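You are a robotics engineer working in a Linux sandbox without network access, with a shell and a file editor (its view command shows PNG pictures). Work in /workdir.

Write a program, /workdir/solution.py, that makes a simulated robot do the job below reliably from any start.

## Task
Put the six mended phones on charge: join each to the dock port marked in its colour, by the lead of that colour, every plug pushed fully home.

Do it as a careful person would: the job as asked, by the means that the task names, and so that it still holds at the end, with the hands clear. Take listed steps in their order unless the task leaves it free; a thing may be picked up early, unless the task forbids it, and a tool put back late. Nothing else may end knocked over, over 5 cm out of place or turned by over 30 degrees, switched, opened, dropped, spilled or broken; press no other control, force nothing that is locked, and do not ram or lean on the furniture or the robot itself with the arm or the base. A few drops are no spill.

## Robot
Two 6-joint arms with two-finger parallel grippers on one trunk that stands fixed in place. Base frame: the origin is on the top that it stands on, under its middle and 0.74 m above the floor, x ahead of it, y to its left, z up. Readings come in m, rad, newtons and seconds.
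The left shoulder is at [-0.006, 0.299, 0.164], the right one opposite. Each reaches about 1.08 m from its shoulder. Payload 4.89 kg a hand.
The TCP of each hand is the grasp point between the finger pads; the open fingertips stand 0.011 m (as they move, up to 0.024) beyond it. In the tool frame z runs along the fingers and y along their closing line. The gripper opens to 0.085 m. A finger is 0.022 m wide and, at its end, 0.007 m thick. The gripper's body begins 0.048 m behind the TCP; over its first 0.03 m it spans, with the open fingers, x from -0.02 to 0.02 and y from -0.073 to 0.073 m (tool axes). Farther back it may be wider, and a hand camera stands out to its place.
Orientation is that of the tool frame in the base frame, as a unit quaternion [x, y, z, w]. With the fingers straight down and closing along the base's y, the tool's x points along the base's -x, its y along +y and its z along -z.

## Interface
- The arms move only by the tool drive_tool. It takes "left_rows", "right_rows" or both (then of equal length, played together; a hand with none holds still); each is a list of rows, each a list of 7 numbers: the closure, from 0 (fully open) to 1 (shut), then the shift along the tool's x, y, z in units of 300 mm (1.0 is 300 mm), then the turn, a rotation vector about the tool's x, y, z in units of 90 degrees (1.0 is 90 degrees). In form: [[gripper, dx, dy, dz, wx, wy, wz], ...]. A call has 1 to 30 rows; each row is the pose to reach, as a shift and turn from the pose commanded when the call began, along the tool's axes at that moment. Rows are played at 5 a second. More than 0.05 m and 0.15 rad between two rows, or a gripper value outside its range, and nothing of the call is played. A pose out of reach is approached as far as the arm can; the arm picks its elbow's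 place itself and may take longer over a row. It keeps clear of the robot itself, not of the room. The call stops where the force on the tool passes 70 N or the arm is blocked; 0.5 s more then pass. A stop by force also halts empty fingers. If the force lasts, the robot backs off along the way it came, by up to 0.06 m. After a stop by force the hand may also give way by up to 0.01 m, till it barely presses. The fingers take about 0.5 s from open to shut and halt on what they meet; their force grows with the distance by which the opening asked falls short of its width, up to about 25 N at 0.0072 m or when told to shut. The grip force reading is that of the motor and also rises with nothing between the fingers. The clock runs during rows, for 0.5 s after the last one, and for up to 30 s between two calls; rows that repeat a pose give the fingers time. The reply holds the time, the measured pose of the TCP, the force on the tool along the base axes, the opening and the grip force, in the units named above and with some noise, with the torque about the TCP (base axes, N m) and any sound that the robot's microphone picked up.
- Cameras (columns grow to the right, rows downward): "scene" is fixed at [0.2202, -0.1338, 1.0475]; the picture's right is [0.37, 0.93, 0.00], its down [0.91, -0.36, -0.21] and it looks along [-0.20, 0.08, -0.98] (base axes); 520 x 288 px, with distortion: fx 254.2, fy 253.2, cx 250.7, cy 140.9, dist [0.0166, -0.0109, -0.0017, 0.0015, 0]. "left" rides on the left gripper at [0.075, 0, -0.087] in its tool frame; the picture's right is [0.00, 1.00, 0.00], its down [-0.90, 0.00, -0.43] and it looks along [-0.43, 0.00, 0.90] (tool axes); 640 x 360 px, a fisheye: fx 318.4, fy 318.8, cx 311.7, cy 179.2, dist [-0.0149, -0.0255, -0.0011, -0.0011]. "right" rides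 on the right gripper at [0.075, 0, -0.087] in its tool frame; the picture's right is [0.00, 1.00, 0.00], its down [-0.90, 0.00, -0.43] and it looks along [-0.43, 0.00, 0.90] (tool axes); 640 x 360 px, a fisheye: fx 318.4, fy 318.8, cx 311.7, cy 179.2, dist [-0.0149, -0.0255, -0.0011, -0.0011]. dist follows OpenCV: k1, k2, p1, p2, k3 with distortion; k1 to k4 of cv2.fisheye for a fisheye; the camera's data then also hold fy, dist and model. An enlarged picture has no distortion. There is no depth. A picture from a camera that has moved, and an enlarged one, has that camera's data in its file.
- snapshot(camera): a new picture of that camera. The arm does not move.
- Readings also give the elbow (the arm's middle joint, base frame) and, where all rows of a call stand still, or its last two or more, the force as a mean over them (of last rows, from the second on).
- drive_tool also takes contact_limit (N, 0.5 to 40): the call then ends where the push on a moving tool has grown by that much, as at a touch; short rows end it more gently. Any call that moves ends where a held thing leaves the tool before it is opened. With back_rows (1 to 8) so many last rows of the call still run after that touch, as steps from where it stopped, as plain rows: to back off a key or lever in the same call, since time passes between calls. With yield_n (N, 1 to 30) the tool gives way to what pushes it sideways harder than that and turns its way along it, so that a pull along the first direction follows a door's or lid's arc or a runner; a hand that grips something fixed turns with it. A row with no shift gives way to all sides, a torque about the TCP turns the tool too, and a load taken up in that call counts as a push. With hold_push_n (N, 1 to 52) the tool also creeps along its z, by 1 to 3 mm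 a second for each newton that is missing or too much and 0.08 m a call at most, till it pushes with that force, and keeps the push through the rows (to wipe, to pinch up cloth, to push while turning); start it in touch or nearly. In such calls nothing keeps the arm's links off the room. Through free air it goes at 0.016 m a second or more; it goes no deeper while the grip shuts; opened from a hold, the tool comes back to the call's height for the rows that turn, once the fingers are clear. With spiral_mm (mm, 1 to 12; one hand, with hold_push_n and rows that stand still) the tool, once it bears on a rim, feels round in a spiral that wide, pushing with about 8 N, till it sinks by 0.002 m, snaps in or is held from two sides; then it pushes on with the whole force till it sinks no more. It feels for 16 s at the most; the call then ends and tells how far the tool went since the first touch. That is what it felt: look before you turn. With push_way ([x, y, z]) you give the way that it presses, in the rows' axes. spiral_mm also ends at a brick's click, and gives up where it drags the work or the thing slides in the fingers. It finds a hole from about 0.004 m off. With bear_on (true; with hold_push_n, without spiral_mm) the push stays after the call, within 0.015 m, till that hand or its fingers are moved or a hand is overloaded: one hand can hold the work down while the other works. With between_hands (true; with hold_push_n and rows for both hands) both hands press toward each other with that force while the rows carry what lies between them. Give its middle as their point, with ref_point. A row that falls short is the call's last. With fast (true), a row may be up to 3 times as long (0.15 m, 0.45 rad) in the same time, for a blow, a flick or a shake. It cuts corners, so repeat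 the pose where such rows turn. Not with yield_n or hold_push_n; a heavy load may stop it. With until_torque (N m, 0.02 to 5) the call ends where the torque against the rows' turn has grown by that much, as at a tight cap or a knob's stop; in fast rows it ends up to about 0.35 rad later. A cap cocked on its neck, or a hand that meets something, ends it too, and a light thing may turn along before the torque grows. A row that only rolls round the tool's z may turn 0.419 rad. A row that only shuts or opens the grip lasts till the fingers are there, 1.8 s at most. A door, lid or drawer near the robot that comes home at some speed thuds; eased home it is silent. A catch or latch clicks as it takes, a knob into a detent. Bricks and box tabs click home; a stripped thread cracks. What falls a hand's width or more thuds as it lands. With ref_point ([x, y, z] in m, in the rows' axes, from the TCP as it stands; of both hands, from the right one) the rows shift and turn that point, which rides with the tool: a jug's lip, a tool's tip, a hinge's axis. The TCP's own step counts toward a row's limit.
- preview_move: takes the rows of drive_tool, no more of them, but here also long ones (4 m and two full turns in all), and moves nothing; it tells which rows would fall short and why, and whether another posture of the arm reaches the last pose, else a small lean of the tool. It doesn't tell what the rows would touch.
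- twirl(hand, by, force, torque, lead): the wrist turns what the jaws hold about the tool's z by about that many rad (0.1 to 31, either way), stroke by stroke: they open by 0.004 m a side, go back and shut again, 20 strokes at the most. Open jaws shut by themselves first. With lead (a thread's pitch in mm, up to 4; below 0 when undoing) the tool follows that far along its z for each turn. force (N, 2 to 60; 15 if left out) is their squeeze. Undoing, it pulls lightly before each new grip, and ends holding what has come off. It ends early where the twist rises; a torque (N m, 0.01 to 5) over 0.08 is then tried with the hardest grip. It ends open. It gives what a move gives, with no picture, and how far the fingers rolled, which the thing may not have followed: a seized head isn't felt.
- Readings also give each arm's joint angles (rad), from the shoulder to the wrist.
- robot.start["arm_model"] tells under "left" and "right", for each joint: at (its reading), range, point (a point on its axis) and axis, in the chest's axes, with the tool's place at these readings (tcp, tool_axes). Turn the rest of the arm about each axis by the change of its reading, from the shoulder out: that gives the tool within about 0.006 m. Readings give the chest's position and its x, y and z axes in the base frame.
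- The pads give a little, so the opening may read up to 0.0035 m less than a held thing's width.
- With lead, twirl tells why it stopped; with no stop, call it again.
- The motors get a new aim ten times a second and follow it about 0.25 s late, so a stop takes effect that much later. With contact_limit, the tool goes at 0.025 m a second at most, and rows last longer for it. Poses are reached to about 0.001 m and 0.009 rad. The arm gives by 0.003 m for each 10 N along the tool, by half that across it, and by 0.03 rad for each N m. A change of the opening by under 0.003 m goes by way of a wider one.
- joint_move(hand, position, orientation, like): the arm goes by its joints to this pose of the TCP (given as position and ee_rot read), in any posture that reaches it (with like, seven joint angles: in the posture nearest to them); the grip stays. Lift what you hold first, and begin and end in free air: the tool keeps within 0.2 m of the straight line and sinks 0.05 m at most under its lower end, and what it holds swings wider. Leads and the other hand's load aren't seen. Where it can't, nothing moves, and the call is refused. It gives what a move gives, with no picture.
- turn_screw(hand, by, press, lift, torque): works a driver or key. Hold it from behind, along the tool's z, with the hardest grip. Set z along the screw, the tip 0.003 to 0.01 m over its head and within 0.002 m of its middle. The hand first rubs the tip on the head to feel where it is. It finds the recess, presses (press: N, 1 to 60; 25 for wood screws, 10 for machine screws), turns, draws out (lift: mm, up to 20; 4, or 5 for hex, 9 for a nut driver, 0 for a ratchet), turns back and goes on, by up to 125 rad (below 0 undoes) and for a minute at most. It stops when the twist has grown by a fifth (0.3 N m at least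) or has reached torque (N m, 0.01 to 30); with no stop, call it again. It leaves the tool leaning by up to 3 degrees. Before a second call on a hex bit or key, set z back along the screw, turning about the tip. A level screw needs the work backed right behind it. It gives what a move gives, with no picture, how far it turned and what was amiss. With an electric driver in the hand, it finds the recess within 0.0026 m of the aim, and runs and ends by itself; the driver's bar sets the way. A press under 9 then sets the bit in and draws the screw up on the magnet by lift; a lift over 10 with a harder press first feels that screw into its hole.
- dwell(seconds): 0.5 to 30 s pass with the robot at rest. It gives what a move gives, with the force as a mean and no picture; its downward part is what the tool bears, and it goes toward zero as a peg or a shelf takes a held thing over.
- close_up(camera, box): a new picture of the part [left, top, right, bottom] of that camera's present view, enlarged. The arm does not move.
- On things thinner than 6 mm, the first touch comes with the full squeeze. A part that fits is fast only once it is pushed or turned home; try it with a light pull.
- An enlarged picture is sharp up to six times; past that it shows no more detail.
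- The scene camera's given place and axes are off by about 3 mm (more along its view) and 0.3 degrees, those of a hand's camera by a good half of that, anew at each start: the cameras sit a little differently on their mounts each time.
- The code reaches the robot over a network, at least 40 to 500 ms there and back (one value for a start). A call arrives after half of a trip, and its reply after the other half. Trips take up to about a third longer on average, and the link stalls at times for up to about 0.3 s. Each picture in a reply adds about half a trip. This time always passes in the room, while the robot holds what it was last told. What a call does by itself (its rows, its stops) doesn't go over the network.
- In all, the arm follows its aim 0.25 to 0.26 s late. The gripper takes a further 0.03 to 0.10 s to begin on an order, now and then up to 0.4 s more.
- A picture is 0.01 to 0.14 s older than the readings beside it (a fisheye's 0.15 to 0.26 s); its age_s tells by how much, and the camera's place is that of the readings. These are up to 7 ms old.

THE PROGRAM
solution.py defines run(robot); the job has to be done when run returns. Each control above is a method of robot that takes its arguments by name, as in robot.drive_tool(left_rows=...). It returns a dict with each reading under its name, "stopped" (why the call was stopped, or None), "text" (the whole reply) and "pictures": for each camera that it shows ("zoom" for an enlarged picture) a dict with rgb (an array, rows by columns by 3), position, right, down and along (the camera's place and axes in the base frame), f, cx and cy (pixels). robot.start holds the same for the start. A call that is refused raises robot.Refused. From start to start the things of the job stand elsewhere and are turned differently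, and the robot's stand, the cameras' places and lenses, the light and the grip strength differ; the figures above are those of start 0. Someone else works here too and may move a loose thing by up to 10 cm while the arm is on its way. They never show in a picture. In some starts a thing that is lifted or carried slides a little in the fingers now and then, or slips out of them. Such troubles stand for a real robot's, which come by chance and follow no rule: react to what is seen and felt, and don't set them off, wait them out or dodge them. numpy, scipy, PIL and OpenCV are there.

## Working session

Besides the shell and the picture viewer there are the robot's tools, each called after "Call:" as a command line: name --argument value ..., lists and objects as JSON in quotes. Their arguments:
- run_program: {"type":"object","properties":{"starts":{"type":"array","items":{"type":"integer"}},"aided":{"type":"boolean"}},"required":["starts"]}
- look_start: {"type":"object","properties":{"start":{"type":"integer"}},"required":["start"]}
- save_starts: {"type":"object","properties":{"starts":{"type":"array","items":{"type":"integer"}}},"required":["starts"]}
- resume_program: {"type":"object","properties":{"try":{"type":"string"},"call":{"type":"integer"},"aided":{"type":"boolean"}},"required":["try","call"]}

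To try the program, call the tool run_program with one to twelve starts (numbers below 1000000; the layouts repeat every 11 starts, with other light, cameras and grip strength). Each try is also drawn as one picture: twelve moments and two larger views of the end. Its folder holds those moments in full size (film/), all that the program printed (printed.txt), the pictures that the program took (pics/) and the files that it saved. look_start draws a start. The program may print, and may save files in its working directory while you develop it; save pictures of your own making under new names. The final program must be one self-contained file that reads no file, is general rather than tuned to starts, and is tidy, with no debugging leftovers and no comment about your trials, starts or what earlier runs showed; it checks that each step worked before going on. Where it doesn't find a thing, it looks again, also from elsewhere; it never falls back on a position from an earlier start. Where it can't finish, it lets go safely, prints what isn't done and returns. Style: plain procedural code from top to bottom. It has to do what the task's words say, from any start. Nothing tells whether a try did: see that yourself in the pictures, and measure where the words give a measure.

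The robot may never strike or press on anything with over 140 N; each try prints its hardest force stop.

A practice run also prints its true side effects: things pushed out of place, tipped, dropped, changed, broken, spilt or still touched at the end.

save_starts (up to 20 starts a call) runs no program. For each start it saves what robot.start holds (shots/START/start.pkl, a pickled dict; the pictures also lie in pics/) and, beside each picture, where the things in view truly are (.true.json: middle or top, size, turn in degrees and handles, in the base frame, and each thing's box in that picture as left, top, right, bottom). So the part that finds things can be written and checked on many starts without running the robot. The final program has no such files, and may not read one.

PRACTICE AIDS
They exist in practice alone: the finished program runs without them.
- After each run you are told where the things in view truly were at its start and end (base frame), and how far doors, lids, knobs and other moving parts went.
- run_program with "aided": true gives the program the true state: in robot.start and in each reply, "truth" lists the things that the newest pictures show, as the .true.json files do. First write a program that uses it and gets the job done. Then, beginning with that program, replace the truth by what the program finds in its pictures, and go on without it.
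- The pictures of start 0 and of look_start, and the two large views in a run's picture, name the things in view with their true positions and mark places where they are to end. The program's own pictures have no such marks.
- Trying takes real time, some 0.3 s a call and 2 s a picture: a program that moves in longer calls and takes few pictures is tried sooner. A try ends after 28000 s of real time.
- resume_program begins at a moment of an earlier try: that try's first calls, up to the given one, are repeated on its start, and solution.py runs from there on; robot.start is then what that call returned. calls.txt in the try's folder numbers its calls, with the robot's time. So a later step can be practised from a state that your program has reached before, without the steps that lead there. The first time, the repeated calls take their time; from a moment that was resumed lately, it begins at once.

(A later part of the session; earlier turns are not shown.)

```bash
cd /workdir && ls && wc -l src/*.py && cat src/head.py src/const.py src/motion.py
```

```text
__pycache__
build.sh
cam.py
dev.py
exp1.py
fl.py
kin.py
lg.sh
lib0.py
lib1.py
lib2.py
mounts.pkl
pics
raw.sh
runs
shots
solution.py
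src
start0
sv.py
t1.py
t10.py
t2.py
t3.py
t4.py
t5.py
t6.py
t7.py
t8.py
t9.py
t_cal.py
v
  278 src/camera.py
   23 src/const.py
  143 src/dock.py
    9 src/head.py
  133 src/motion.py
  194 src/plan.py
  310 src/skills.py
 1090 total
import numpy as np
import cv2
from scipy import ndimage
from scipy.optimize import least_squares
from scipy.spatial.transform import Rotation
import time, pickle  #D
np.set_printoptions(precision=4, suppress=True, linewidth=200)  #D
def log(*a): open("log.txt", "a").write(" ".join(str(x) for x in a) + "\n")  #D

UP = np.array([0.0, 0.0, 1.0])
DOWN = np.diag([-1.0, 1.0, -1.0])
SIDE = {"left": 1, "right": -1}
OTHER = {"left": "right", "right": "left", "large": "small", "small": "large"}

# Hue (degrees) and saturation of each colour once the bench is balanced to grey.
COLOURS = {"red": (2, 1.05), "yellow": (47, 0.85), "green": (126, 0.45), "blue": (221, 0.68),
           "purple": (269, 0.45), "white": None}

# Length, width and height of a plug's body and metal tip, the size of its port's outline, and how far the
# body must stick out ahead of the TCP for the gripper to stay clear of the dock or the phone.
PLUGS = {"large": {"body": (0.0236, 0.0158, 0.009), "tip": (0.009, 0.012, 0.0045), "rim": (0.0138, 0.0063), "ahead": 0.0175},
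         "small": {"body": (0.0217, 0.0118, 0.007), "tip": (0.0065, 0.0083, 0.0026), "rim": (0.0095, 0.0037), "ahead": 0.015}}
PORT_HEIGHT = {"large": 0.03, "small": 0.07}
RIM_BAND = 0.0006
LABEL_HEIGHT = 0.052
PHONE_TOP = 0.075
PLAN_HEIGHT = 0.005
FINGERTIPS = 0.0238
SAFE_HEIGHT = 0.118
HANG_BACK, HANG_DOWN = 0.078, 0.293

JOB = {}


def turn(yaw=0.0, pitch=0.0, roll=0.0):
    return Rotation.from_euler("ZYX", [yaw, pitch, roll]).as_matrix()


def pose(place, yaw=0.0, pitch=0.0, roll=0.0):
    """A hand pose: the TCP's place and how it is turned from fingers down, camera behind."""
    return np.array([*place, yaw, pitch, roll], float)


def wrap(angle):
    return (angle + np.pi) % (2 * np.pi) - np.pi


def measured(hand):
    reply = JOB["reply"]
    return np.array(reply[hand + "_position"]), Rotation.from_quat(reply[hand + "_ee_rot"]).as_matrix()


def resync(hand):
    """Take the measured pose as the commanded one."""
    arm = JOB[hand]
    arm["place"], arm["axes"] = measured(hand)
    angles = Rotation.from_matrix(arm["axes"] @ DOWN).as_euler("ZYX")
    arm["pose"] = pose(arm["place"], *(arm["pose"][3:] + wrap(angles - arm["pose"][3:])))
    arm["trust"] = 1.0


def rows_to(hand, poses, closure):
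    arm = JOB[hand]
    rows = []
    for step in poses:
        shift = arm["axes"].T @ (step[:3] - arm["place"])
        spin = Rotation.from_matrix(arm["axes"].T @ turn(*step[3:]) @ DOWN).as_rotvec()
        if rows and np.linalg.norm(spin - np.array(rows[-1][4:]) * np.pi / 2) > np.pi:
            spin = spin * (1 - 2 * np.pi / np.linalg.norm(spin))
        rows.append([closure, *(shift / 0.3).tolist(), *(spin / (np.pi / 2)).tolist()])
    return rows


def path(start, targets, speed):
    """Poses a row apart along straight lines through the targets, eased in and out."""
    knots = np.array([start, *targets])
    steps = np.diff(knots, axis=0)
    cost = np.maximum(np.linalg.norm(steps[:, :3], axis=1) * 5 / speed, np.abs(steps[:, 3:]).sum(axis=1) / 0.1)
    at = np.r_[0, np.cumsum(cost + 1e-6)]
    count = int(np.ceil(at[-1])) + 2
    rate = np.minimum(np.minimum(np.arange(count), np.arange(count)[::-1]) * 0.4 + 0.3, 1)
    done = np.cumsum(rate) / rate.sum() * at[-1]
    return np.array([np.interp(done, at, column) for column in knots.T]).T


def drive(hand, poses, opening=None, **options):
    """Play the poses and keep track of the commanded pose, which the rows are relative to."""
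    arm = JOB[hand]
    if opening is not None:
        arm["closure"] = float(np.clip(1 - opening / 0.085, 0, 1))
    for part in np.array_split(np.array(poses), (len(poses) + 29) // 30):
        start, goal = arm["place"], part[-1]
        t0 = time.time()  #D
        reply = JOB["robot"].drive_tool(**{hand + "_rows": rows_to(hand, part, arm["closure"])}, **options)
        JOB["reply"] = reply
        JOB["sounds"] += [line for line in reply["text"].split("\n") if line.startswith("heard")]
        place, axes = measured(hand)
        arm["pose"], arm["place"], arm["axes"] = goal, goal[:3], turn(*goal[3:]) @ DOWN
        miss = place - goal[:3]
        log("    %s %s %s err %s F %s w %.4f t %.1f real %.1f %s %s" % (hand[0], np.round(goal[:3], 4), np.round(np.degrees(goal[3:])), np.round(miss * 1000, 1), reply[hand + "_force"], reply[hand + "_width"], reply["t"], time.time() - t0, (reply["stopped"] or "")[:110], [l for l in reply["text"].split("\n") if l.startswith(("heard", "the "))] or ""))  #D
        if reply["stopped"] and "on the row's line" in reply["stopped"]:
            way = (goal[:3] - start) / np.linalg.norm(goal[:3] - start)
            arm["place"] = start + way * ((place - start) @ way)
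            arm["pose"] = pose(arm["place"], *goal[3:])
            return False
        if reply["stopped"] or np.linalg.norm(miss) > 0.01 or "hold_push_n" in options:
            resync(hand)
            return False
        if np.linalg.norm(reply[hand + "_force"]) < 2.5:
            arm["trust"] = 1 + 1 / (1 / arm["trust"] + (np.linalg.norm(goal[:3] - start) / 0.2) ** 2 + 0.02)
            arm["place"] = goal[:3] + miss / arm["trust"]
            tilt = Rotation.from_matrix(axes @ arm["axes"].T).as_rotvec()
            arm["axes"] = Rotation.from_rotvec(0.4 * tilt).as_matrix() @ arm["axes"]
    return True


def move(hand, *targets, speed=0.2, opening=None):
    return drive(hand, [*path(JOB[hand]["pose"], targets, speed), targets[-1]], opening)


def reaches(hand, *targets):
    poses = path(JOB[hand]["pose"], targets, 0.2)
    poses = poses[np.linspace(0, len(poses) - 1, min(len(poses), 24)).round().astype(int)]
    text = JOB["robot"].preview_move(**{hand + "_rows": rows_to(hand, poses, JOB[hand]["closure"])})["text"]
    log("    preview", text[:300].replace("\n", " | "))  #D
    return "would fall short" not in text


def swing_path(hand):
    """From over the bench round the arm's own foot to a rest beside it, well above everything."""
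    side = SIDE[hand]
    foot = JOB[hand]["foot"]
    angles = np.linspace(-0.7, 2.6, 14)
    radii, heights = np.interp(angles, [0.7, 2.6], [0.3, 0.39]), np.interp(angles, [-0.7, 1.5], [0.36, 0.55])
    return [pose([*(foot + radius * np.array([np.cos(angle), side * np.sin(angle)])), height], side * max(angle - 0.5, 0))
            for angle, radius, height in zip(angles, radii, heights)]


def park(hand):
    now = JOB[hand]["pose"]
    move(hand, pose([now[0], now[1], max(now[2], 0.25)], *now[3:]), *swing_path(hand), speed=0.22)


def take_over(hand):
    """Only one arm at a time fits over the bench: park the other and bring this one out."""
    if JOB["out"] != hand:
        park(JOB["out"])
        move(hand, *swing_path(hand)[::-1], speed=0.22)
        JOB["out"] = hand


def travel(hand, goal, opening=None, detour=True):
    """Up, across and down: the fingertips never sweep low over the phones or the leads."""
    now = JOB[hand]["pose"]
    top = max(now[2], goal[2], SAFE_HEIGHT)
    if min(now[2], goal[2]) >= SAFE_HEIGHT - 0.003:
        route = [goal]
    else:
        route = [pose([now[0], now[1], max(now[2], SAFE_HEIGHT)], *now[3:]), pose([*goal[:2], max(goal[2], SAFE_HEIGHT)], *goal[3:]), goal]
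    if not reaches(hand, *route):
        out = [pose([max(step[0], 0.2), step[1] * 0.8, max(top, 0.2)], *step[3:]) for step in (now, goal)]
        route = [pose([now[0], now[1], top], *now[3:]), *out, pose([*goal[:2], top], *goal[3:]), goal]
        if not detour or not reaches(hand, *route):
            return False
    return move(hand, *route, opening=opening)
```

```bash
cd /workdir && cat src/skills.py
```

```text
def scan(views, low, high, step):
    """A plan of a part of the bench: its points, the view that shows each, and where each colour lies."""
    shape = np.round((np.array(high) - low) / step).astype(int)
    points = grid(np.array([*low, PLAN_HEIGHT]), np.array([step, 0, 0]), np.array([0, step, 0]), shape)
    rgb, source = plan_view(views, points)
    rays = np.array([view["eye"] for view in views])[source] - points

    def passing(height):
        return np.moveaxis(in_dock_frame(points + rays * (height - PLAN_HEIGHT) / rays[..., 2:]), -1, 0)[:2]

    for depth, side in map(passing, (0, 0.035, PHONE_TOP)):
        source[(depth > -0.002) & (side > JOB["ends"]["right"]) & (side < JOB["ends"]["left"])] = -1
    for colour, kind in JOB["home"]:
        port, body = in_dock_frame(JOB["ports"][colour][kind]), PLUGS[kind]["body"]
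        depth, side = passing(port[2])
        source[(depth > -body[0] - 0.005) & (np.abs(side - port[1]) < body[1] / 2 + 0.004)] = -1
    if np.any(source >= 0):
        rgb[source < 0] = np.median(rgb[source >= 0], axis=0)
    return points, source, colour_masks(rgb, step)


def overview(hand, wide=False):
    """Pictures straight down on the bench before the dock and, if wide, beside it."""
    aims = [(0.11, -0.23), (0.11, 0), (0.11, 0.23)] + [(0.28, 0.42), (0.28, -0.42)] * wide
    views = []
    for x, y in sorted(aims, key=lambda aim: aim[1], reverse=bool(JOB[hand]["pose"][1] > 0)):
        if travel(hand, pose(within_reach(hand, [x + 0.09, y * 0.85, 0.3], 0.27, 0.68), 0, 0.26), opening=0.085):
            views.append(take(hand, np.array([x, y, 0]), 110))
    return views


def seat_gap(views, colour, kind):
    """How far a plug stands out from home in these pictures; None if it isn't seen in its port."""
    port = JOB["ports"][colour][kind]
    view = min(views, key=lambda view: np.abs(project(view, port) / view["rgb"].shape[1::-1] - 0.5).max())
    front, pitch, score = fit_placed(view, colour, kind, port, turn(JOB["yaw"]), (0.003, 0.001, 0.0003, 0.03), False)
    log("  seat", colour, kind, (front - port) * 1000, round(np.degrees(pitch), 1), round(score, 2))  #D
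    return (port - front) @ JOB["inward"] if score > 0.4 else None


def survey_leads(hand, wide):
    """Note each lead's loose plugs and the places that it covers."""
    views = overview(hand, wide)
    if not views:
        return
    low, high = ((-0.035, -0.53), (0.45, 0.53)) if wide else ((-0.035, -0.37), (JOB["face"][0], 0.37))
    points, source, masks = scan(views, low, high, 0.001)
    for colour in COLOURS:
        if all((colour, kind) in JOB["home"] for kind in PLUGS):
            continue
        plugs = find_plugs(views, source, points, masks[colour], colour)
        JOB["plugs"][colour] = plugs if wide or colour not in JOB["slots"].values() else JOB["plugs"][colour]
        parts = ndimage.label(ndimage.binary_dilation(masks[colour], iterations=4))[0]
        own = [parts[np.linalg.norm(points - body_middle(plug), axis=-1) < 0.005] for plug in plugs.values()]
        JOB["covers"][colour] = in_dock_frame(points[masks[colour] & np.isin(parts, np.concatenate([[], *own]))])
        for plug in plugs.values():
            plug["clutter"] = finger_room(plug, clutter_round(plug, points, masks))[0]
        log("  lead", colour, [(k, np.round(body_middle(p)[:2] * 1000).tolist(), round(np.degrees(p["yaw"])), round(p["roll"]), round(p["score"], 2), round(p["clutter"], 2)) for k, p in plugs.items()], np.percentile(JOB["covers"][colour][:, 1], [1, 99]) if len(JOB["covers"][colour]) else "")  #D


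def within_reach(hand, place, near, far):
    """The place moved straight toward or away from the arm's foot till it lies between these distances."""
    arm = np.array(place[:2]) - JOB[hand]["foot"]
    distance = np.linalg.norm(arm)
    return np.array([*(JOB[hand]["foot"] + arm / distance * np.clip(distance, near, far)), place[2]])


def grip_width(plug):
    return PLUGS[plug["kind"]]["body"][2 if plug["roll"] else 1]


def grip_point(plug):
    return plug["place"] - turn(plug["yaw"])[:, 0] * PLUGS[plug["kind"]]["ahead"]


def clutter_round(plug, points, masks):
    """The spots of leads near a plug, itself left out, in its own axes from where it is gripped."""
    step = np.linalg.norm(points[1, 0] - points[0, 0])
    spots = (points[np.any(list(masks.values()), axis=0)] - grip_point(plug)) @ turn(plug["yaw"])
    own = (np.abs(spots[:, 1]) < grip_width(plug) / 2 + 0.002) & (spots[:, 0] > -0.02)
    return spots[~own & (np.linalg.norm(spots, axis=1) < 0.04)], step ** 2


def finger_room(plug, clutter, twist=0.0):
    """The opening and the sideways shift that keep the fingers off other things, and what is still in the way (cm2)."""
    spots, area = clutter
    spots = spots @ turn(twist)
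    width = grip_width(plug) + 0.024 * abs(np.sin(twist))
    choices = []
    for gaps in [(a, b) for a in (0.005, 0.003, 0.0018) for b in (0.005, 0.003, 0.0018)]:
        under = (np.abs(spots[:, 0]) < 0.0125) & (spots[:, 1] < width / 2 + gaps[0] + 0.0085) & (spots[:, 1] > -width / 2 - gaps[1] - 0.0085)
        choices.append((under.sum() * area * 1e4, width + sum(gaps), (gaps[0] - gaps[1]) / 2))
    return min(choices, key=lambda choice: choice[0] - 12 * choice[1])


def grasps(plug, clutter):
    """Ways to grip a lying plug that keep the gripper off the dock, the plainest first: pose and opening."""
    to_dock = wrap(plug["yaw"] - JOB["yaw"])
    seated = np.array([JOB["ports"][colour][kind] + turn(JOB["yaw"]) @ [-depth, side * PLUGS[kind]["body"][1] / 2, 0.004]
                       for colour, kind in JOB["home"] for depth, side in ((0.008, -1), (0.008, 1), (0.023, -1), (0.023, 1), (0.032, 0))]).reshape(-1, 3)
    for pitch, roll in ((0, 0), (0, 0.2), (0, -0.2), (0.3, 0), (0, 0.35), (0, -0.35), (0.3, 0.3), (0.3, -0.3), (-0.3, 0), (0.7, 0)):
        for twist in -np.sign(np.sin(2 * to_dock)) * np.array([0, 0.15, 0.3, 0.45]):
            _, opening, shift = finger_room(plug, clutter, twist)
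            opening += 0.009 * abs(np.sin(roll))
            axes = turn(plug["yaw"] + twist, pitch, roll)
            tips = grip_point(plug) + axes[:, 1] * shift
            tips[2] = 0.0007 + 0.011 * abs(np.sin(pitch)) + (opening / 2 + 0.004) * abs(np.sin(roll))
            corners = np.array([[a * length, b * width, height] for a in (-1, 1) for b in (-1, 1) for length, width, height in
                                ((0.011, opening / 2 + 0.008, 0), (0.0165, 0.02, 0.075), (0.0135, opening / 2 + 0.034, 0.075))])
            depth, side, _ = in_dock_frame(tips + corners @ axes.T).T
            along, across, above = np.abs((seated - tips) @ axes).T
            if not np.any((depth > -0.003) & (side > JOB["ends"]["right"]) & (side < JOB["ends"]["left"])) and not np.any(
                    (along < 0.016) & (across < opening / 2 + np.interp(above, [0.018, 0.045], [0.01, 0.034]))):
                yield pose(tips + axes[:, 2] * FINGERTIPS, plug["yaw"] + twist, pitch, roll), opening
                break


def raised(goal, height=SAFE_HEIGHT):
    return pose([*goal[:2], height], *goal[3:])


def approach(hand, plug, clutter, skip):
    """Go above the first grip that the arm can reach all the way down, and return it."""
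    now = JOB[hand]["pose"]
    ways = list(grasps(plug, clutter))
    for goal, opening in ways[skip:] + ways[:skip]:
        goal[3] = wrap(goal[3] + 1.2 * SIDE[hand]) - 1.2 * SIDE[hand]
        if reaches(hand, raised(now, max(now[2], SAFE_HEIGHT)), raised(goal), goal):
            return (goal, opening) if travel(hand, raised(goal), opening) else None
    return None


def look_at_plug(hand, colour, kind, guess, span):
    """Find the plug again close up: its pose and what lies round it."""
    view = take(hand, guess, int(span * 1500))
    points, source, masks = scan([view], guess[:2] - span, guess[:2] + span, 0.0005)
    plug = find_plugs([view], source, points, masks[colour], colour).get(kind)
    return plug and (plug, clutter_round(plug, points, masks))


def holding(hand):
    return abs(JOB["reply"][hand + "_width"] - JOB["held"]["width"]) < 0.0025


def let_go(hand, back=0.0):
    """Open a little, draw back and rise."""
    arm = JOB[hand]
    drive(hand, [arm["pose"]] * 2, JOB["reply"][hand + "_width"] + 0.01)
    resync(hand)
    clear = arm["pose"] - pose(JOB["inward"] * back)
    move(hand, clear, raised(clear, max(clear[2], SAFE_HEIGHT + 0.01)), speed=0.08)
    JOB["held"] = None


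def lower(hand, goal):
    """Go straight down to the pose, ever more gently; how far above it the hand was stopped."""
    near = raised(goal, goal[2] + 0.013)
    if drive(hand, path(JOB[hand]["pose"], [near], 0.025), contact_limit=5):
        drive(hand, path(JOB[hand]["pose"], [goal], 0.008), contact_limit=3)
    return measured(hand)[0][2] - goal[2]


def pick(hand, colour, kind, skip):
    """Grip a plug that lies on the bench, passing over so many of the plainest ways."""
    plug, clutter = JOB["plugs"][colour][kind], (np.zeros((0, 3)), 0)
    grip = approach(hand, plug, clutter, skip)
    for _ in range(3):
        if not grip:
            log("  no reach")  #D
            return False
        seen_from = JOB[hand]["pose"]
        seen = look_at_plug(hand, colour, kind, body_middle(plug), 0.04) or look_at_plug(hand, colour, kind, body_middle(plug), 0.1)
        if not seen:
            del JOB["plugs"][colour][kind]
            return False
        plug, clutter = seen
        log("  look", colour, kind, np.round(body_middle(plug) * 1000, 1), round(np.degrees(plug["yaw"]), 1), plug["roll"], round(plug["score"], 2), finger_room(plug, clutter), truth_of(colour, kind))  #D
        JOB["plugs"][colour][kind] = plug
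        grip = approach(hand, plug, clutter, skip)
        if grip and np.linalg.norm(grip[0][:2] - seen_from[:2]) < 0.02 and abs(grip[0][3] - seen_from[3]) < 0.5:
            break
    if not grip:
        return False
    goal, opening = grip
    short = lower(hand, goal)
    log("  short", round(short * 1000, 1))  #D
    if short < 0.004:
        place = measured(hand)[0]
        drive(hand, [JOB[hand]["pose"]] * 3, 0)
        offset = turn(*goal[3:]).T @ (grip_point(plug) - place) * [1, 0, 1] + turn(0, -goal[4])[:, 0] * PLUGS[kind]["ahead"]
        JOB["held"] = {"colour": colour, "kind": kind, "width": grip_width(plug), "roll": plug["roll"], "offset": offset, "pitch": -goal[4]}
        if holding(hand):
            move(hand, raised(goal, goal[2] + 0.02), speed=0.05)
            return holding(hand)
    let_go(hand)
    return False


def placing(tip, yaw, lean=0.7):
    """The hand's pose that puts the held plug's tip there, level as far as the hand may lean forward."""
    held = JOB["held"]
    pitch = np.clip(-held["pitch"], -0.35, lean)
    offset = held["offset"] + turn(0, held["pitch"])[:, 0] * PLUGS[held["kind"]]["tip"][0]
    return pose(tip - turn(yaw, pitch) @ offset, yaw, pitch)


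def put_down(hand, tip, yaw):
    """Lay the held plug on the bench with its tip at that place, and let go."""
    held = JOB["held"]
    size = PLUGS[held["kind"]]
    goal = placing(np.array([*tip[:2], size["body"][2] / 2 + 0.001]), yaw)
    goal[2] = max(goal[2], FINGERTIPS + 0.001)
    if held["roll"]:
        goal += pose([0, 0, 0.008], roll=0.7)
    if move(hand, raised(goal, max(min(JOB[hand]["pose"][2], SAFE_HEIGHT), 0.05)), speed=0.08):
        lower(hand, goal)
    expect(held["colour"], held["kind"], tip, yaw)
    let_go(hand)


def expect(colour, kind, tip, yaw):
    place = np.array([*tip[:2], PLUGS[kind]["body"][2] / 2]) - turn(yaw)[:, 0] * PLUGS[kind]["tip"][0]
    JOB["plugs"][colour][kind] = {"kind": kind, "place": place, "yaw": yaw, "roll": 0.0}


def carry(hand, loose_tip, held_tip):
    """Lift the lead by the held plug till it hangs free, and lay it out as a loop that opens toward the dock:
    the loose plug's tip comes down on its place, and the held plug ends above its own. A lead keeps the
    curl that it lay in, which draws the loose plug to one side, so that is put down short of its place."""
    now, held = JOB[hand]["pose"], JOB["held"]
    expect(held["colour"], OTHER[held["kind"]], loose_tip, JOB["yaw"])
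    curl = JOB["curl"] * (1 if held["kind"] == "large" else -1)
    loose_tip = loose_tip - JOB["across"] * curl * 0.4 * max(0.07 - (loose_tip - held_tip) @ JOB["across"] * curl, 0)
    level = (JOB["yaw"], np.clip(-held["pitch"], -0.35, 0.7), 0)
    over_dock = max(abs(now[1]), abs(loose_tip[1])) > 0.35
    top = HANG_DOWN + (0.11 if over_dock else 0.06)
    hover = loose_tip + JOB["inward"] * HANG_BACK
    route = [raised(now)]
    if abs(now[1]) > 0.35:
        route += [raised(now, top)]
    else:
        start = within_reach(hand, [max(now[0], 0.18), np.clip(now[1], -0.22, 0.22), 0], 0.28, 0.66)
        route += [pose([*start[:2], 0.2], *now[3:]), pose([*start[:2], top], *level)]
    if over_dock:
        route += [pose([0.3, 0.17 * SIDE[hand], top], *level)]
    route += [pose([*hover[:2], top], *level), pose([*hover[:2], HANG_DOWN + 0.035], *level)]
    if not move(hand, *route, speed=0.13) or not holding(hand):
        return False
    JOB["reply"] = JOB["robot"].dwell(seconds=1.5)
    end = placing(held_tip, JOB["yaw"])
    bend = within_reach(hand, (loose_tip + held_tip) / 2 - JOB["inward"] * 0.04, 0.275, 0.7)
    route = [pose([*hover[:2], HANG_DOWN - 0.005], *level), pose([*bend[:2], 0.15], *level), raised(end)]
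    return move(hand, *route, speed=0.07) and holding(hand)


def check_grip(hand):
    """See how the plug sits in the fingers now, and whether it can be pushed home like that."""
    held = JOB["held"]
    place, axes = measured(hand)
    axes = axes @ DOWN
    guess = place + axes @ held["offset"]
    view = take(hand, guess - axes[:, 0] * 0.01, 65)
    front, pitch, score = fit_placed(view, held["colour"], held["kind"], guess, axes @ turn(0, held["pitch"]), (0.002, 0.0007, 0.0015, 0.1), True)
    log("  grip", held["offset"] * 1000, "->", axes.T @ (front - place) * 1000, round(np.degrees(held["pitch"] + pitch), 1), round(score, 2), truth_of(held["colour"], held["kind"]))  #D
    if score < 0.35:
        return False
    held["offset"], held["pitch"] = axes.T @ (front - place), held["pitch"] + pitch
    return held["offset"][0] > PLUGS[held["kind"]]["ahead"] - 0.003 - 0.03 * max(held["pitch"], 0) and -0.12 < held["pitch"] < 0.35


def insert(hand):
    """Push the held plug into its port till it snaps home, and let go."""
    held, arm = JOB["held"], JOB[hand]
    port, length = JOB["ports"][held["colour"]][held["kind"]], PLUGS[held["kind"]]["tip"][0]

    def aim(depth):
        return placing(port + JOB["inward"] * depth + UP * lift, JOB["yaw"], 0.02)

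    def sunk():
        return (measured(hand)[0] - aim(0)[:3]) @ JOB["inward"]

    def snapped():
        return any("snap" in sound for sound in JOB["sounds"])

    for lift in (0, 0.0015, -0.0015):
        stand = aim(-0.012 - 0.8 * port[2])
        height = max(stand[2], arm["pose"][2], 0.07)
        if not move(hand, raised(arm["pose"], height), raised(stand, height), stand, speed=0.06):
            return False
        if not holding(hand) or not check_grip(hand) or not move(hand, aim(-0.005), speed=0.04):
            return False
        JOB["sounds"] = []
        drive(hand, path(arm["pose"], [aim(length + 0.002)], 0.008), contact_limit=4)
        push = {"hold_push_n": 16, "push_way": (arm["axes"].T @ JOB["inward"]).tolist()}
        log("  touch", round(sunk() * 1000, 1), (measured(hand)[0] - aim(0)[:3]) * 1000)  #D
        if sunk() > 0.0025:
            drive(hand, [arm["pose"]] * 6, **push)
        if not snapped():
            drive(hand, [arm["pose"]] * 3, spiral_mm=4, **push)
        log("  pushed", snapped(), round(sunk() * 1000, 1), (measured(hand)[0] - aim(0)[:3]) * 1000)  #D
        if snapped() and sunk() > length - 0.003:
            let_go(hand, 0.004)
            return True
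        move(hand, arm["pose"] - pose(JOB["inward"] * (max(sunk(), 0) + 0.006)), speed=0.02)
    return False
def truth_of(colour, kind):  #D
    t = JOB.get("truth") or []  #D
    return [(x["centre"], x["yaw"], x.get("tilt")) for x in (t["things"] if isinstance(t, dict) else t) if x["name"] == colour + " " + kind + " plug"]  #D
```

```bash
cd /workdir && cat src/plan.py
```

```text
def begin(robot):
    JOB.update(robot=robot, reply=robot.start, sounds=[], out="left", held=None, home=set(), laid=set(), slots={}, failures={},
               plugs={colour: {} for colour in COLOURS}, covers={colour: np.zeros((0, 3)) for colour in COLOURS})
    for hand in SIDE:
        JOB[hand] = {"pose": np.zeros(6), "closure": 0.0, "mount": np.zeros(6), "cast": np.ones(3),
                     "foot": np.array(robot.start["arm_model"][hand]["point"][0][:2])}
        resync(hand)
        place, axes = measured(hand)
        lens = robot.start["pictures"][hand]
        JOB[hand]["lens"] = dict(lens, eye=axes.T @ (lens["position"] - place), axes=np.array([lens["right"], lens["down"], lens["along"]]) @ axes)
    park("right")


def prepare(hand):
    """Bring the hand out and, the first time, balance and calibrate its camera."""
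    take_over(hand)
    if not JOB[hand].get("ready"):
        view = survey_dock(hand)
        JOB[hand]["ready"] = bool(view) and calibrate(hand)
        if JOB[hand]["ready"] and not JOB[OTHER[hand]].get("ready"):
            find_ports(mounted(view, JOB[hand]["mount"]))
    return JOB[hand]["ready"]


def strain(hand, place):
    """0 where the hand reaches the bench with ease, 1 where it must lean, and more beyond its reach."""
    own, other = (np.linalg.norm(place[:2] - JOB[arm]["foot"]) for arm in (hand, OTHER[hand]))
    if not 0.24 < own < 0.8:
        return 20
    return float(own < 0.268 or other < 0.165 or np.linalg.norm(place[:2]) < 0.095)


def rest(colour, kind):
    """Where a plug's tip is laid on the bench to wait in front of its port."""
    return spot(-0.05, in_dock_frame(JOB["ports"][colour][kind])[1], 0)


def gap(colour):
    """How far the phone's port lies from the dock port, counted toward the side that the leads curl to."""
    return (JOB["ports"][colour]["small"] - JOB["ports"][colour]["large"]) @ JOB["across"] * JOB["curl"]


def lane(colour):
    """The stretch along the dock that a lead covers when it is laid out."""
    side = in_dock_frame(JOB["ports"][colour]["large"])[1]
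    reach = side + JOB["curl"] * np.array([0, 0.045, gap(colour)])
    return reach.min() - 0.012, reach.max() + 0.012


def obstacles(waiting):
    """For each waiting lead, those that lie in its lane, and those with a narrower loop that must be laid first."""
    def lies_in(other, low, high):
        depth, side, _ = JOB["covers"][other].T
        return np.sum((depth > -0.17) & (depth < 0) & (side > low) & (side < high)) > 30

    def nests_in(other, low, high):
        return all(low < in_dock_frame(port)[1] < high for port in JOB["ports"][other].values())

    return [{colour: {other for other in waiting if other != colour and test(other, *lane(colour))} for colour in waiting}
            for test in (lies_in, nests_in)]


def laid_without(lying, first, aside):
    """How many leads can be laid one after another once these are set aside."""
    laid = set()
    for _ in lying:
        laid = {colour for colour in lying if lying[colour] <= laid | aside and first[colour] <= laid}
    return len(laid)


def effort(hand, colour, kind):
    """How hard it is for this hand to pick that plug and bring it to the dock; 30 or more where it can't."""
    plug = JOB["plugs"][colour].get(kind)
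    tried = JOB["failures"].get((hand, colour, kind), 0)
    if not plug or (colour, kind) in JOB["home"] or tried > 3:
        return 99
    port = JOB["ports"][colour][kind if colour in JOB["laid"] else "large"]
    cost = 2 * strain(hand, grip_point(plug)) + 30 * strain(hand, port - JOB["inward"] * 0.045) + 2.5 * tried + 0.6 * (hand != JOB["out"])
    return cost if colour in JOB["laid"] else cost + 2.5 * (kind == "small") + 4 * min(plug.get("clutter", 0), 0.6)


def next_step():
    """The best thing to do next: the hand, the plug, and whether it goes to its port or its lead is set aside.

    All large plugs go in before any small one, since the gripper doesn't fit under a small plug that is home.
    A lead is laid out only where it buries no other, and narrow loops come before the wide ones round them."""
    waiting = [colour for colour in COLOURS if colour not in JOB["laid"]]
    lying, first = obstacles(waiting)
    costs = {(hand, colour, kind): effort(hand, colour, kind) for hand in SIDE for colour in COLOURS for kind in PLUGS}
    costs = {pick: cost for pick, cost in costs.items() if cost < 30}
    steps = []
    for (hand, colour, kind), cost in costs.items():
        if colour in waiting:
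            hindered = len(lying[colour]) + 2 * len(first[colour])
            steps.append((cost + (8 + hindered if hindered else 0), hand, colour, kind, "port"))
        elif kind == "large" or (colour, "large") in JOB["home"]:
            steps.append((cost + 30 * (kind == "small") + 20 * abs(gap(colour)), hand, colour, kind, "port"))
    movable = [[()] + [(pick,) for pick in costs if pick[0] == hand and hand not in JOB["slots"] and pick[1] in waiting
                       and pick[1] not in JOB["slots"].values()] for hand in SIDE]
    aside = max((left + right for left in movable[0] for right in movable[1]),
                key=lambda picks: 10 * laid_without(lying, first, {pick[1] for pick in picks}) - sum(1 + costs[pick] for pick in picks))
    steps += [(costs[pick] + 3, *pick, "aside") for pick in aside]
    log("blocked", lying, first, [(round(float(s[0]), 1), *s[1:]) for s in sorted(steps)[:4]])  #D
    return min(steps)[1:] if steps else None


def do_step(hand, colour, kind, goal):
    plugging = goal == "port" and (kind == "large" or colour in JOB["laid"])
    if not prepare(hand) or plugging and not locate_port(hand, colour, kind):
        return False
    if not pick(hand, colour, kind, JOB["failures"].get((hand, colour, kind), 0) // 2):
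        return False
    JOB["slots"] = {side: lead for side, lead in JOB["slots"].items() if lead != colour}
    if not plugging or JOB["held"]["roll"] and colour not in JOB["laid"]:
        middle = spot(0.145, JOB["ends"][hand] + 0.095 * SIDE[hand], 0) if goal == "aside" else spot(-0.05, np.mean(lane(colour)), 0)
        half = JOB["across"] * JOB["curl"] * (0.022 if kind == "small" else -0.022)
        if not carry(hand, middle - half - JOB["inward"] * 0.03 * (goal == "aside"), middle + half):
            return False
        put_down(hand, middle + half, JOB["yaw"])
        if goal == "aside":
            JOB["slots"][hand] = colour
        return True
    if colour not in JOB["laid"]:
        if not carry(hand, rest(colour, "small"), rest(colour, "large")):
            return False
        JOB["laid"].add(colour)
    if JOB["held"]["roll"] or not insert(hand):
        return False
    JOB["home"].add((colour, kind))
    return True


def recover(hand):
    """After a step that failed: lay down what is still held in front of the dock, and rise."""
    if JOB["held"] and holding(hand):
        now = JOB[hand]["pose"]
        if now[2] > SAFE_HEIGHT:
            move(hand, pose(within_reach(hand, [0.17, np.clip(now[1], -0.2, 0.2), now[2]], 0.28, 0.66), *now[3:]), speed=0.1)
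        side = in_dock_frame(JOB[hand]["pose"][:3])[1]
        put_down(hand, spot(-0.04, side, 0), JOB["yaw"])
    elif JOB["held"]:
        let_go(hand)


def note_curl():
    """Which side of its large plug a lead's small plug lies on."""
    sides = [(plugs["small"]["place"] - plugs["large"]["place"]) @ turn(plugs["large"]["yaw"])[:, 1]
             for plugs in JOB["plugs"].values() if len(plugs) == 2]
    JOB["curl"] = -1 if np.sum(np.sign(sides)) < 0 else 1


def lost():
    """The leads with a plug still to go in, but none that has been found."""
    return [colour for colour in COLOURS if (colour, "small") not in JOB["home"]
            and all((colour, kind) in JOB["home"] for kind in JOB["plugs"][colour])]


def work():
    fresh = False
    for _ in range(60):
        if len(JOB["home"]) == 12:
            return
        if not fresh:
            survey_leads(JOB["out"], False)
            if lost():
                survey_leads(JOB["out"], True)
        if "curl" not in JOB:
            note_curl()
        step = next_step()
        log("STEP", step, "lost", lost(), "t", JOB["reply"]["t"])  #D
        if not step:
            return
        done = do_step(*step)
        log("DONE" if done else "FAILED", step)  #D
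        if not done:
            JOB["failures"][step[:3]] = JOB["failures"].get(step[:3], 0) + 1
            recover(step[0])
        if sum(JOB["failures"].values()) > 5: return  #D
        fresh = done and step[2] == "small" and (step[1], "small") in JOB["home"]


def run(robot):
    begin(robot)
    if prepare("left"):
        work()
        views = overview(JOB["out"])
        for plug in sorted(JOB["home"]):
            seat_gap(views, *plug)
    now = JOB[JOB["out"]]["pose"]
    move(JOB["out"], raised(now, max(now[2], 0.2)), pose([0.25, 0.1 * SIDE[JOB["out"]], 0.3]), opening=0.085)
    missing = [f"{colour} {kind} plug" for colour in COLOURS for kind in PLUGS if (colour, kind) not in JOB["home"]]
    print("Not plugged in: " + ", ".join(missing) if missing else "All six phones are on charge.")
```

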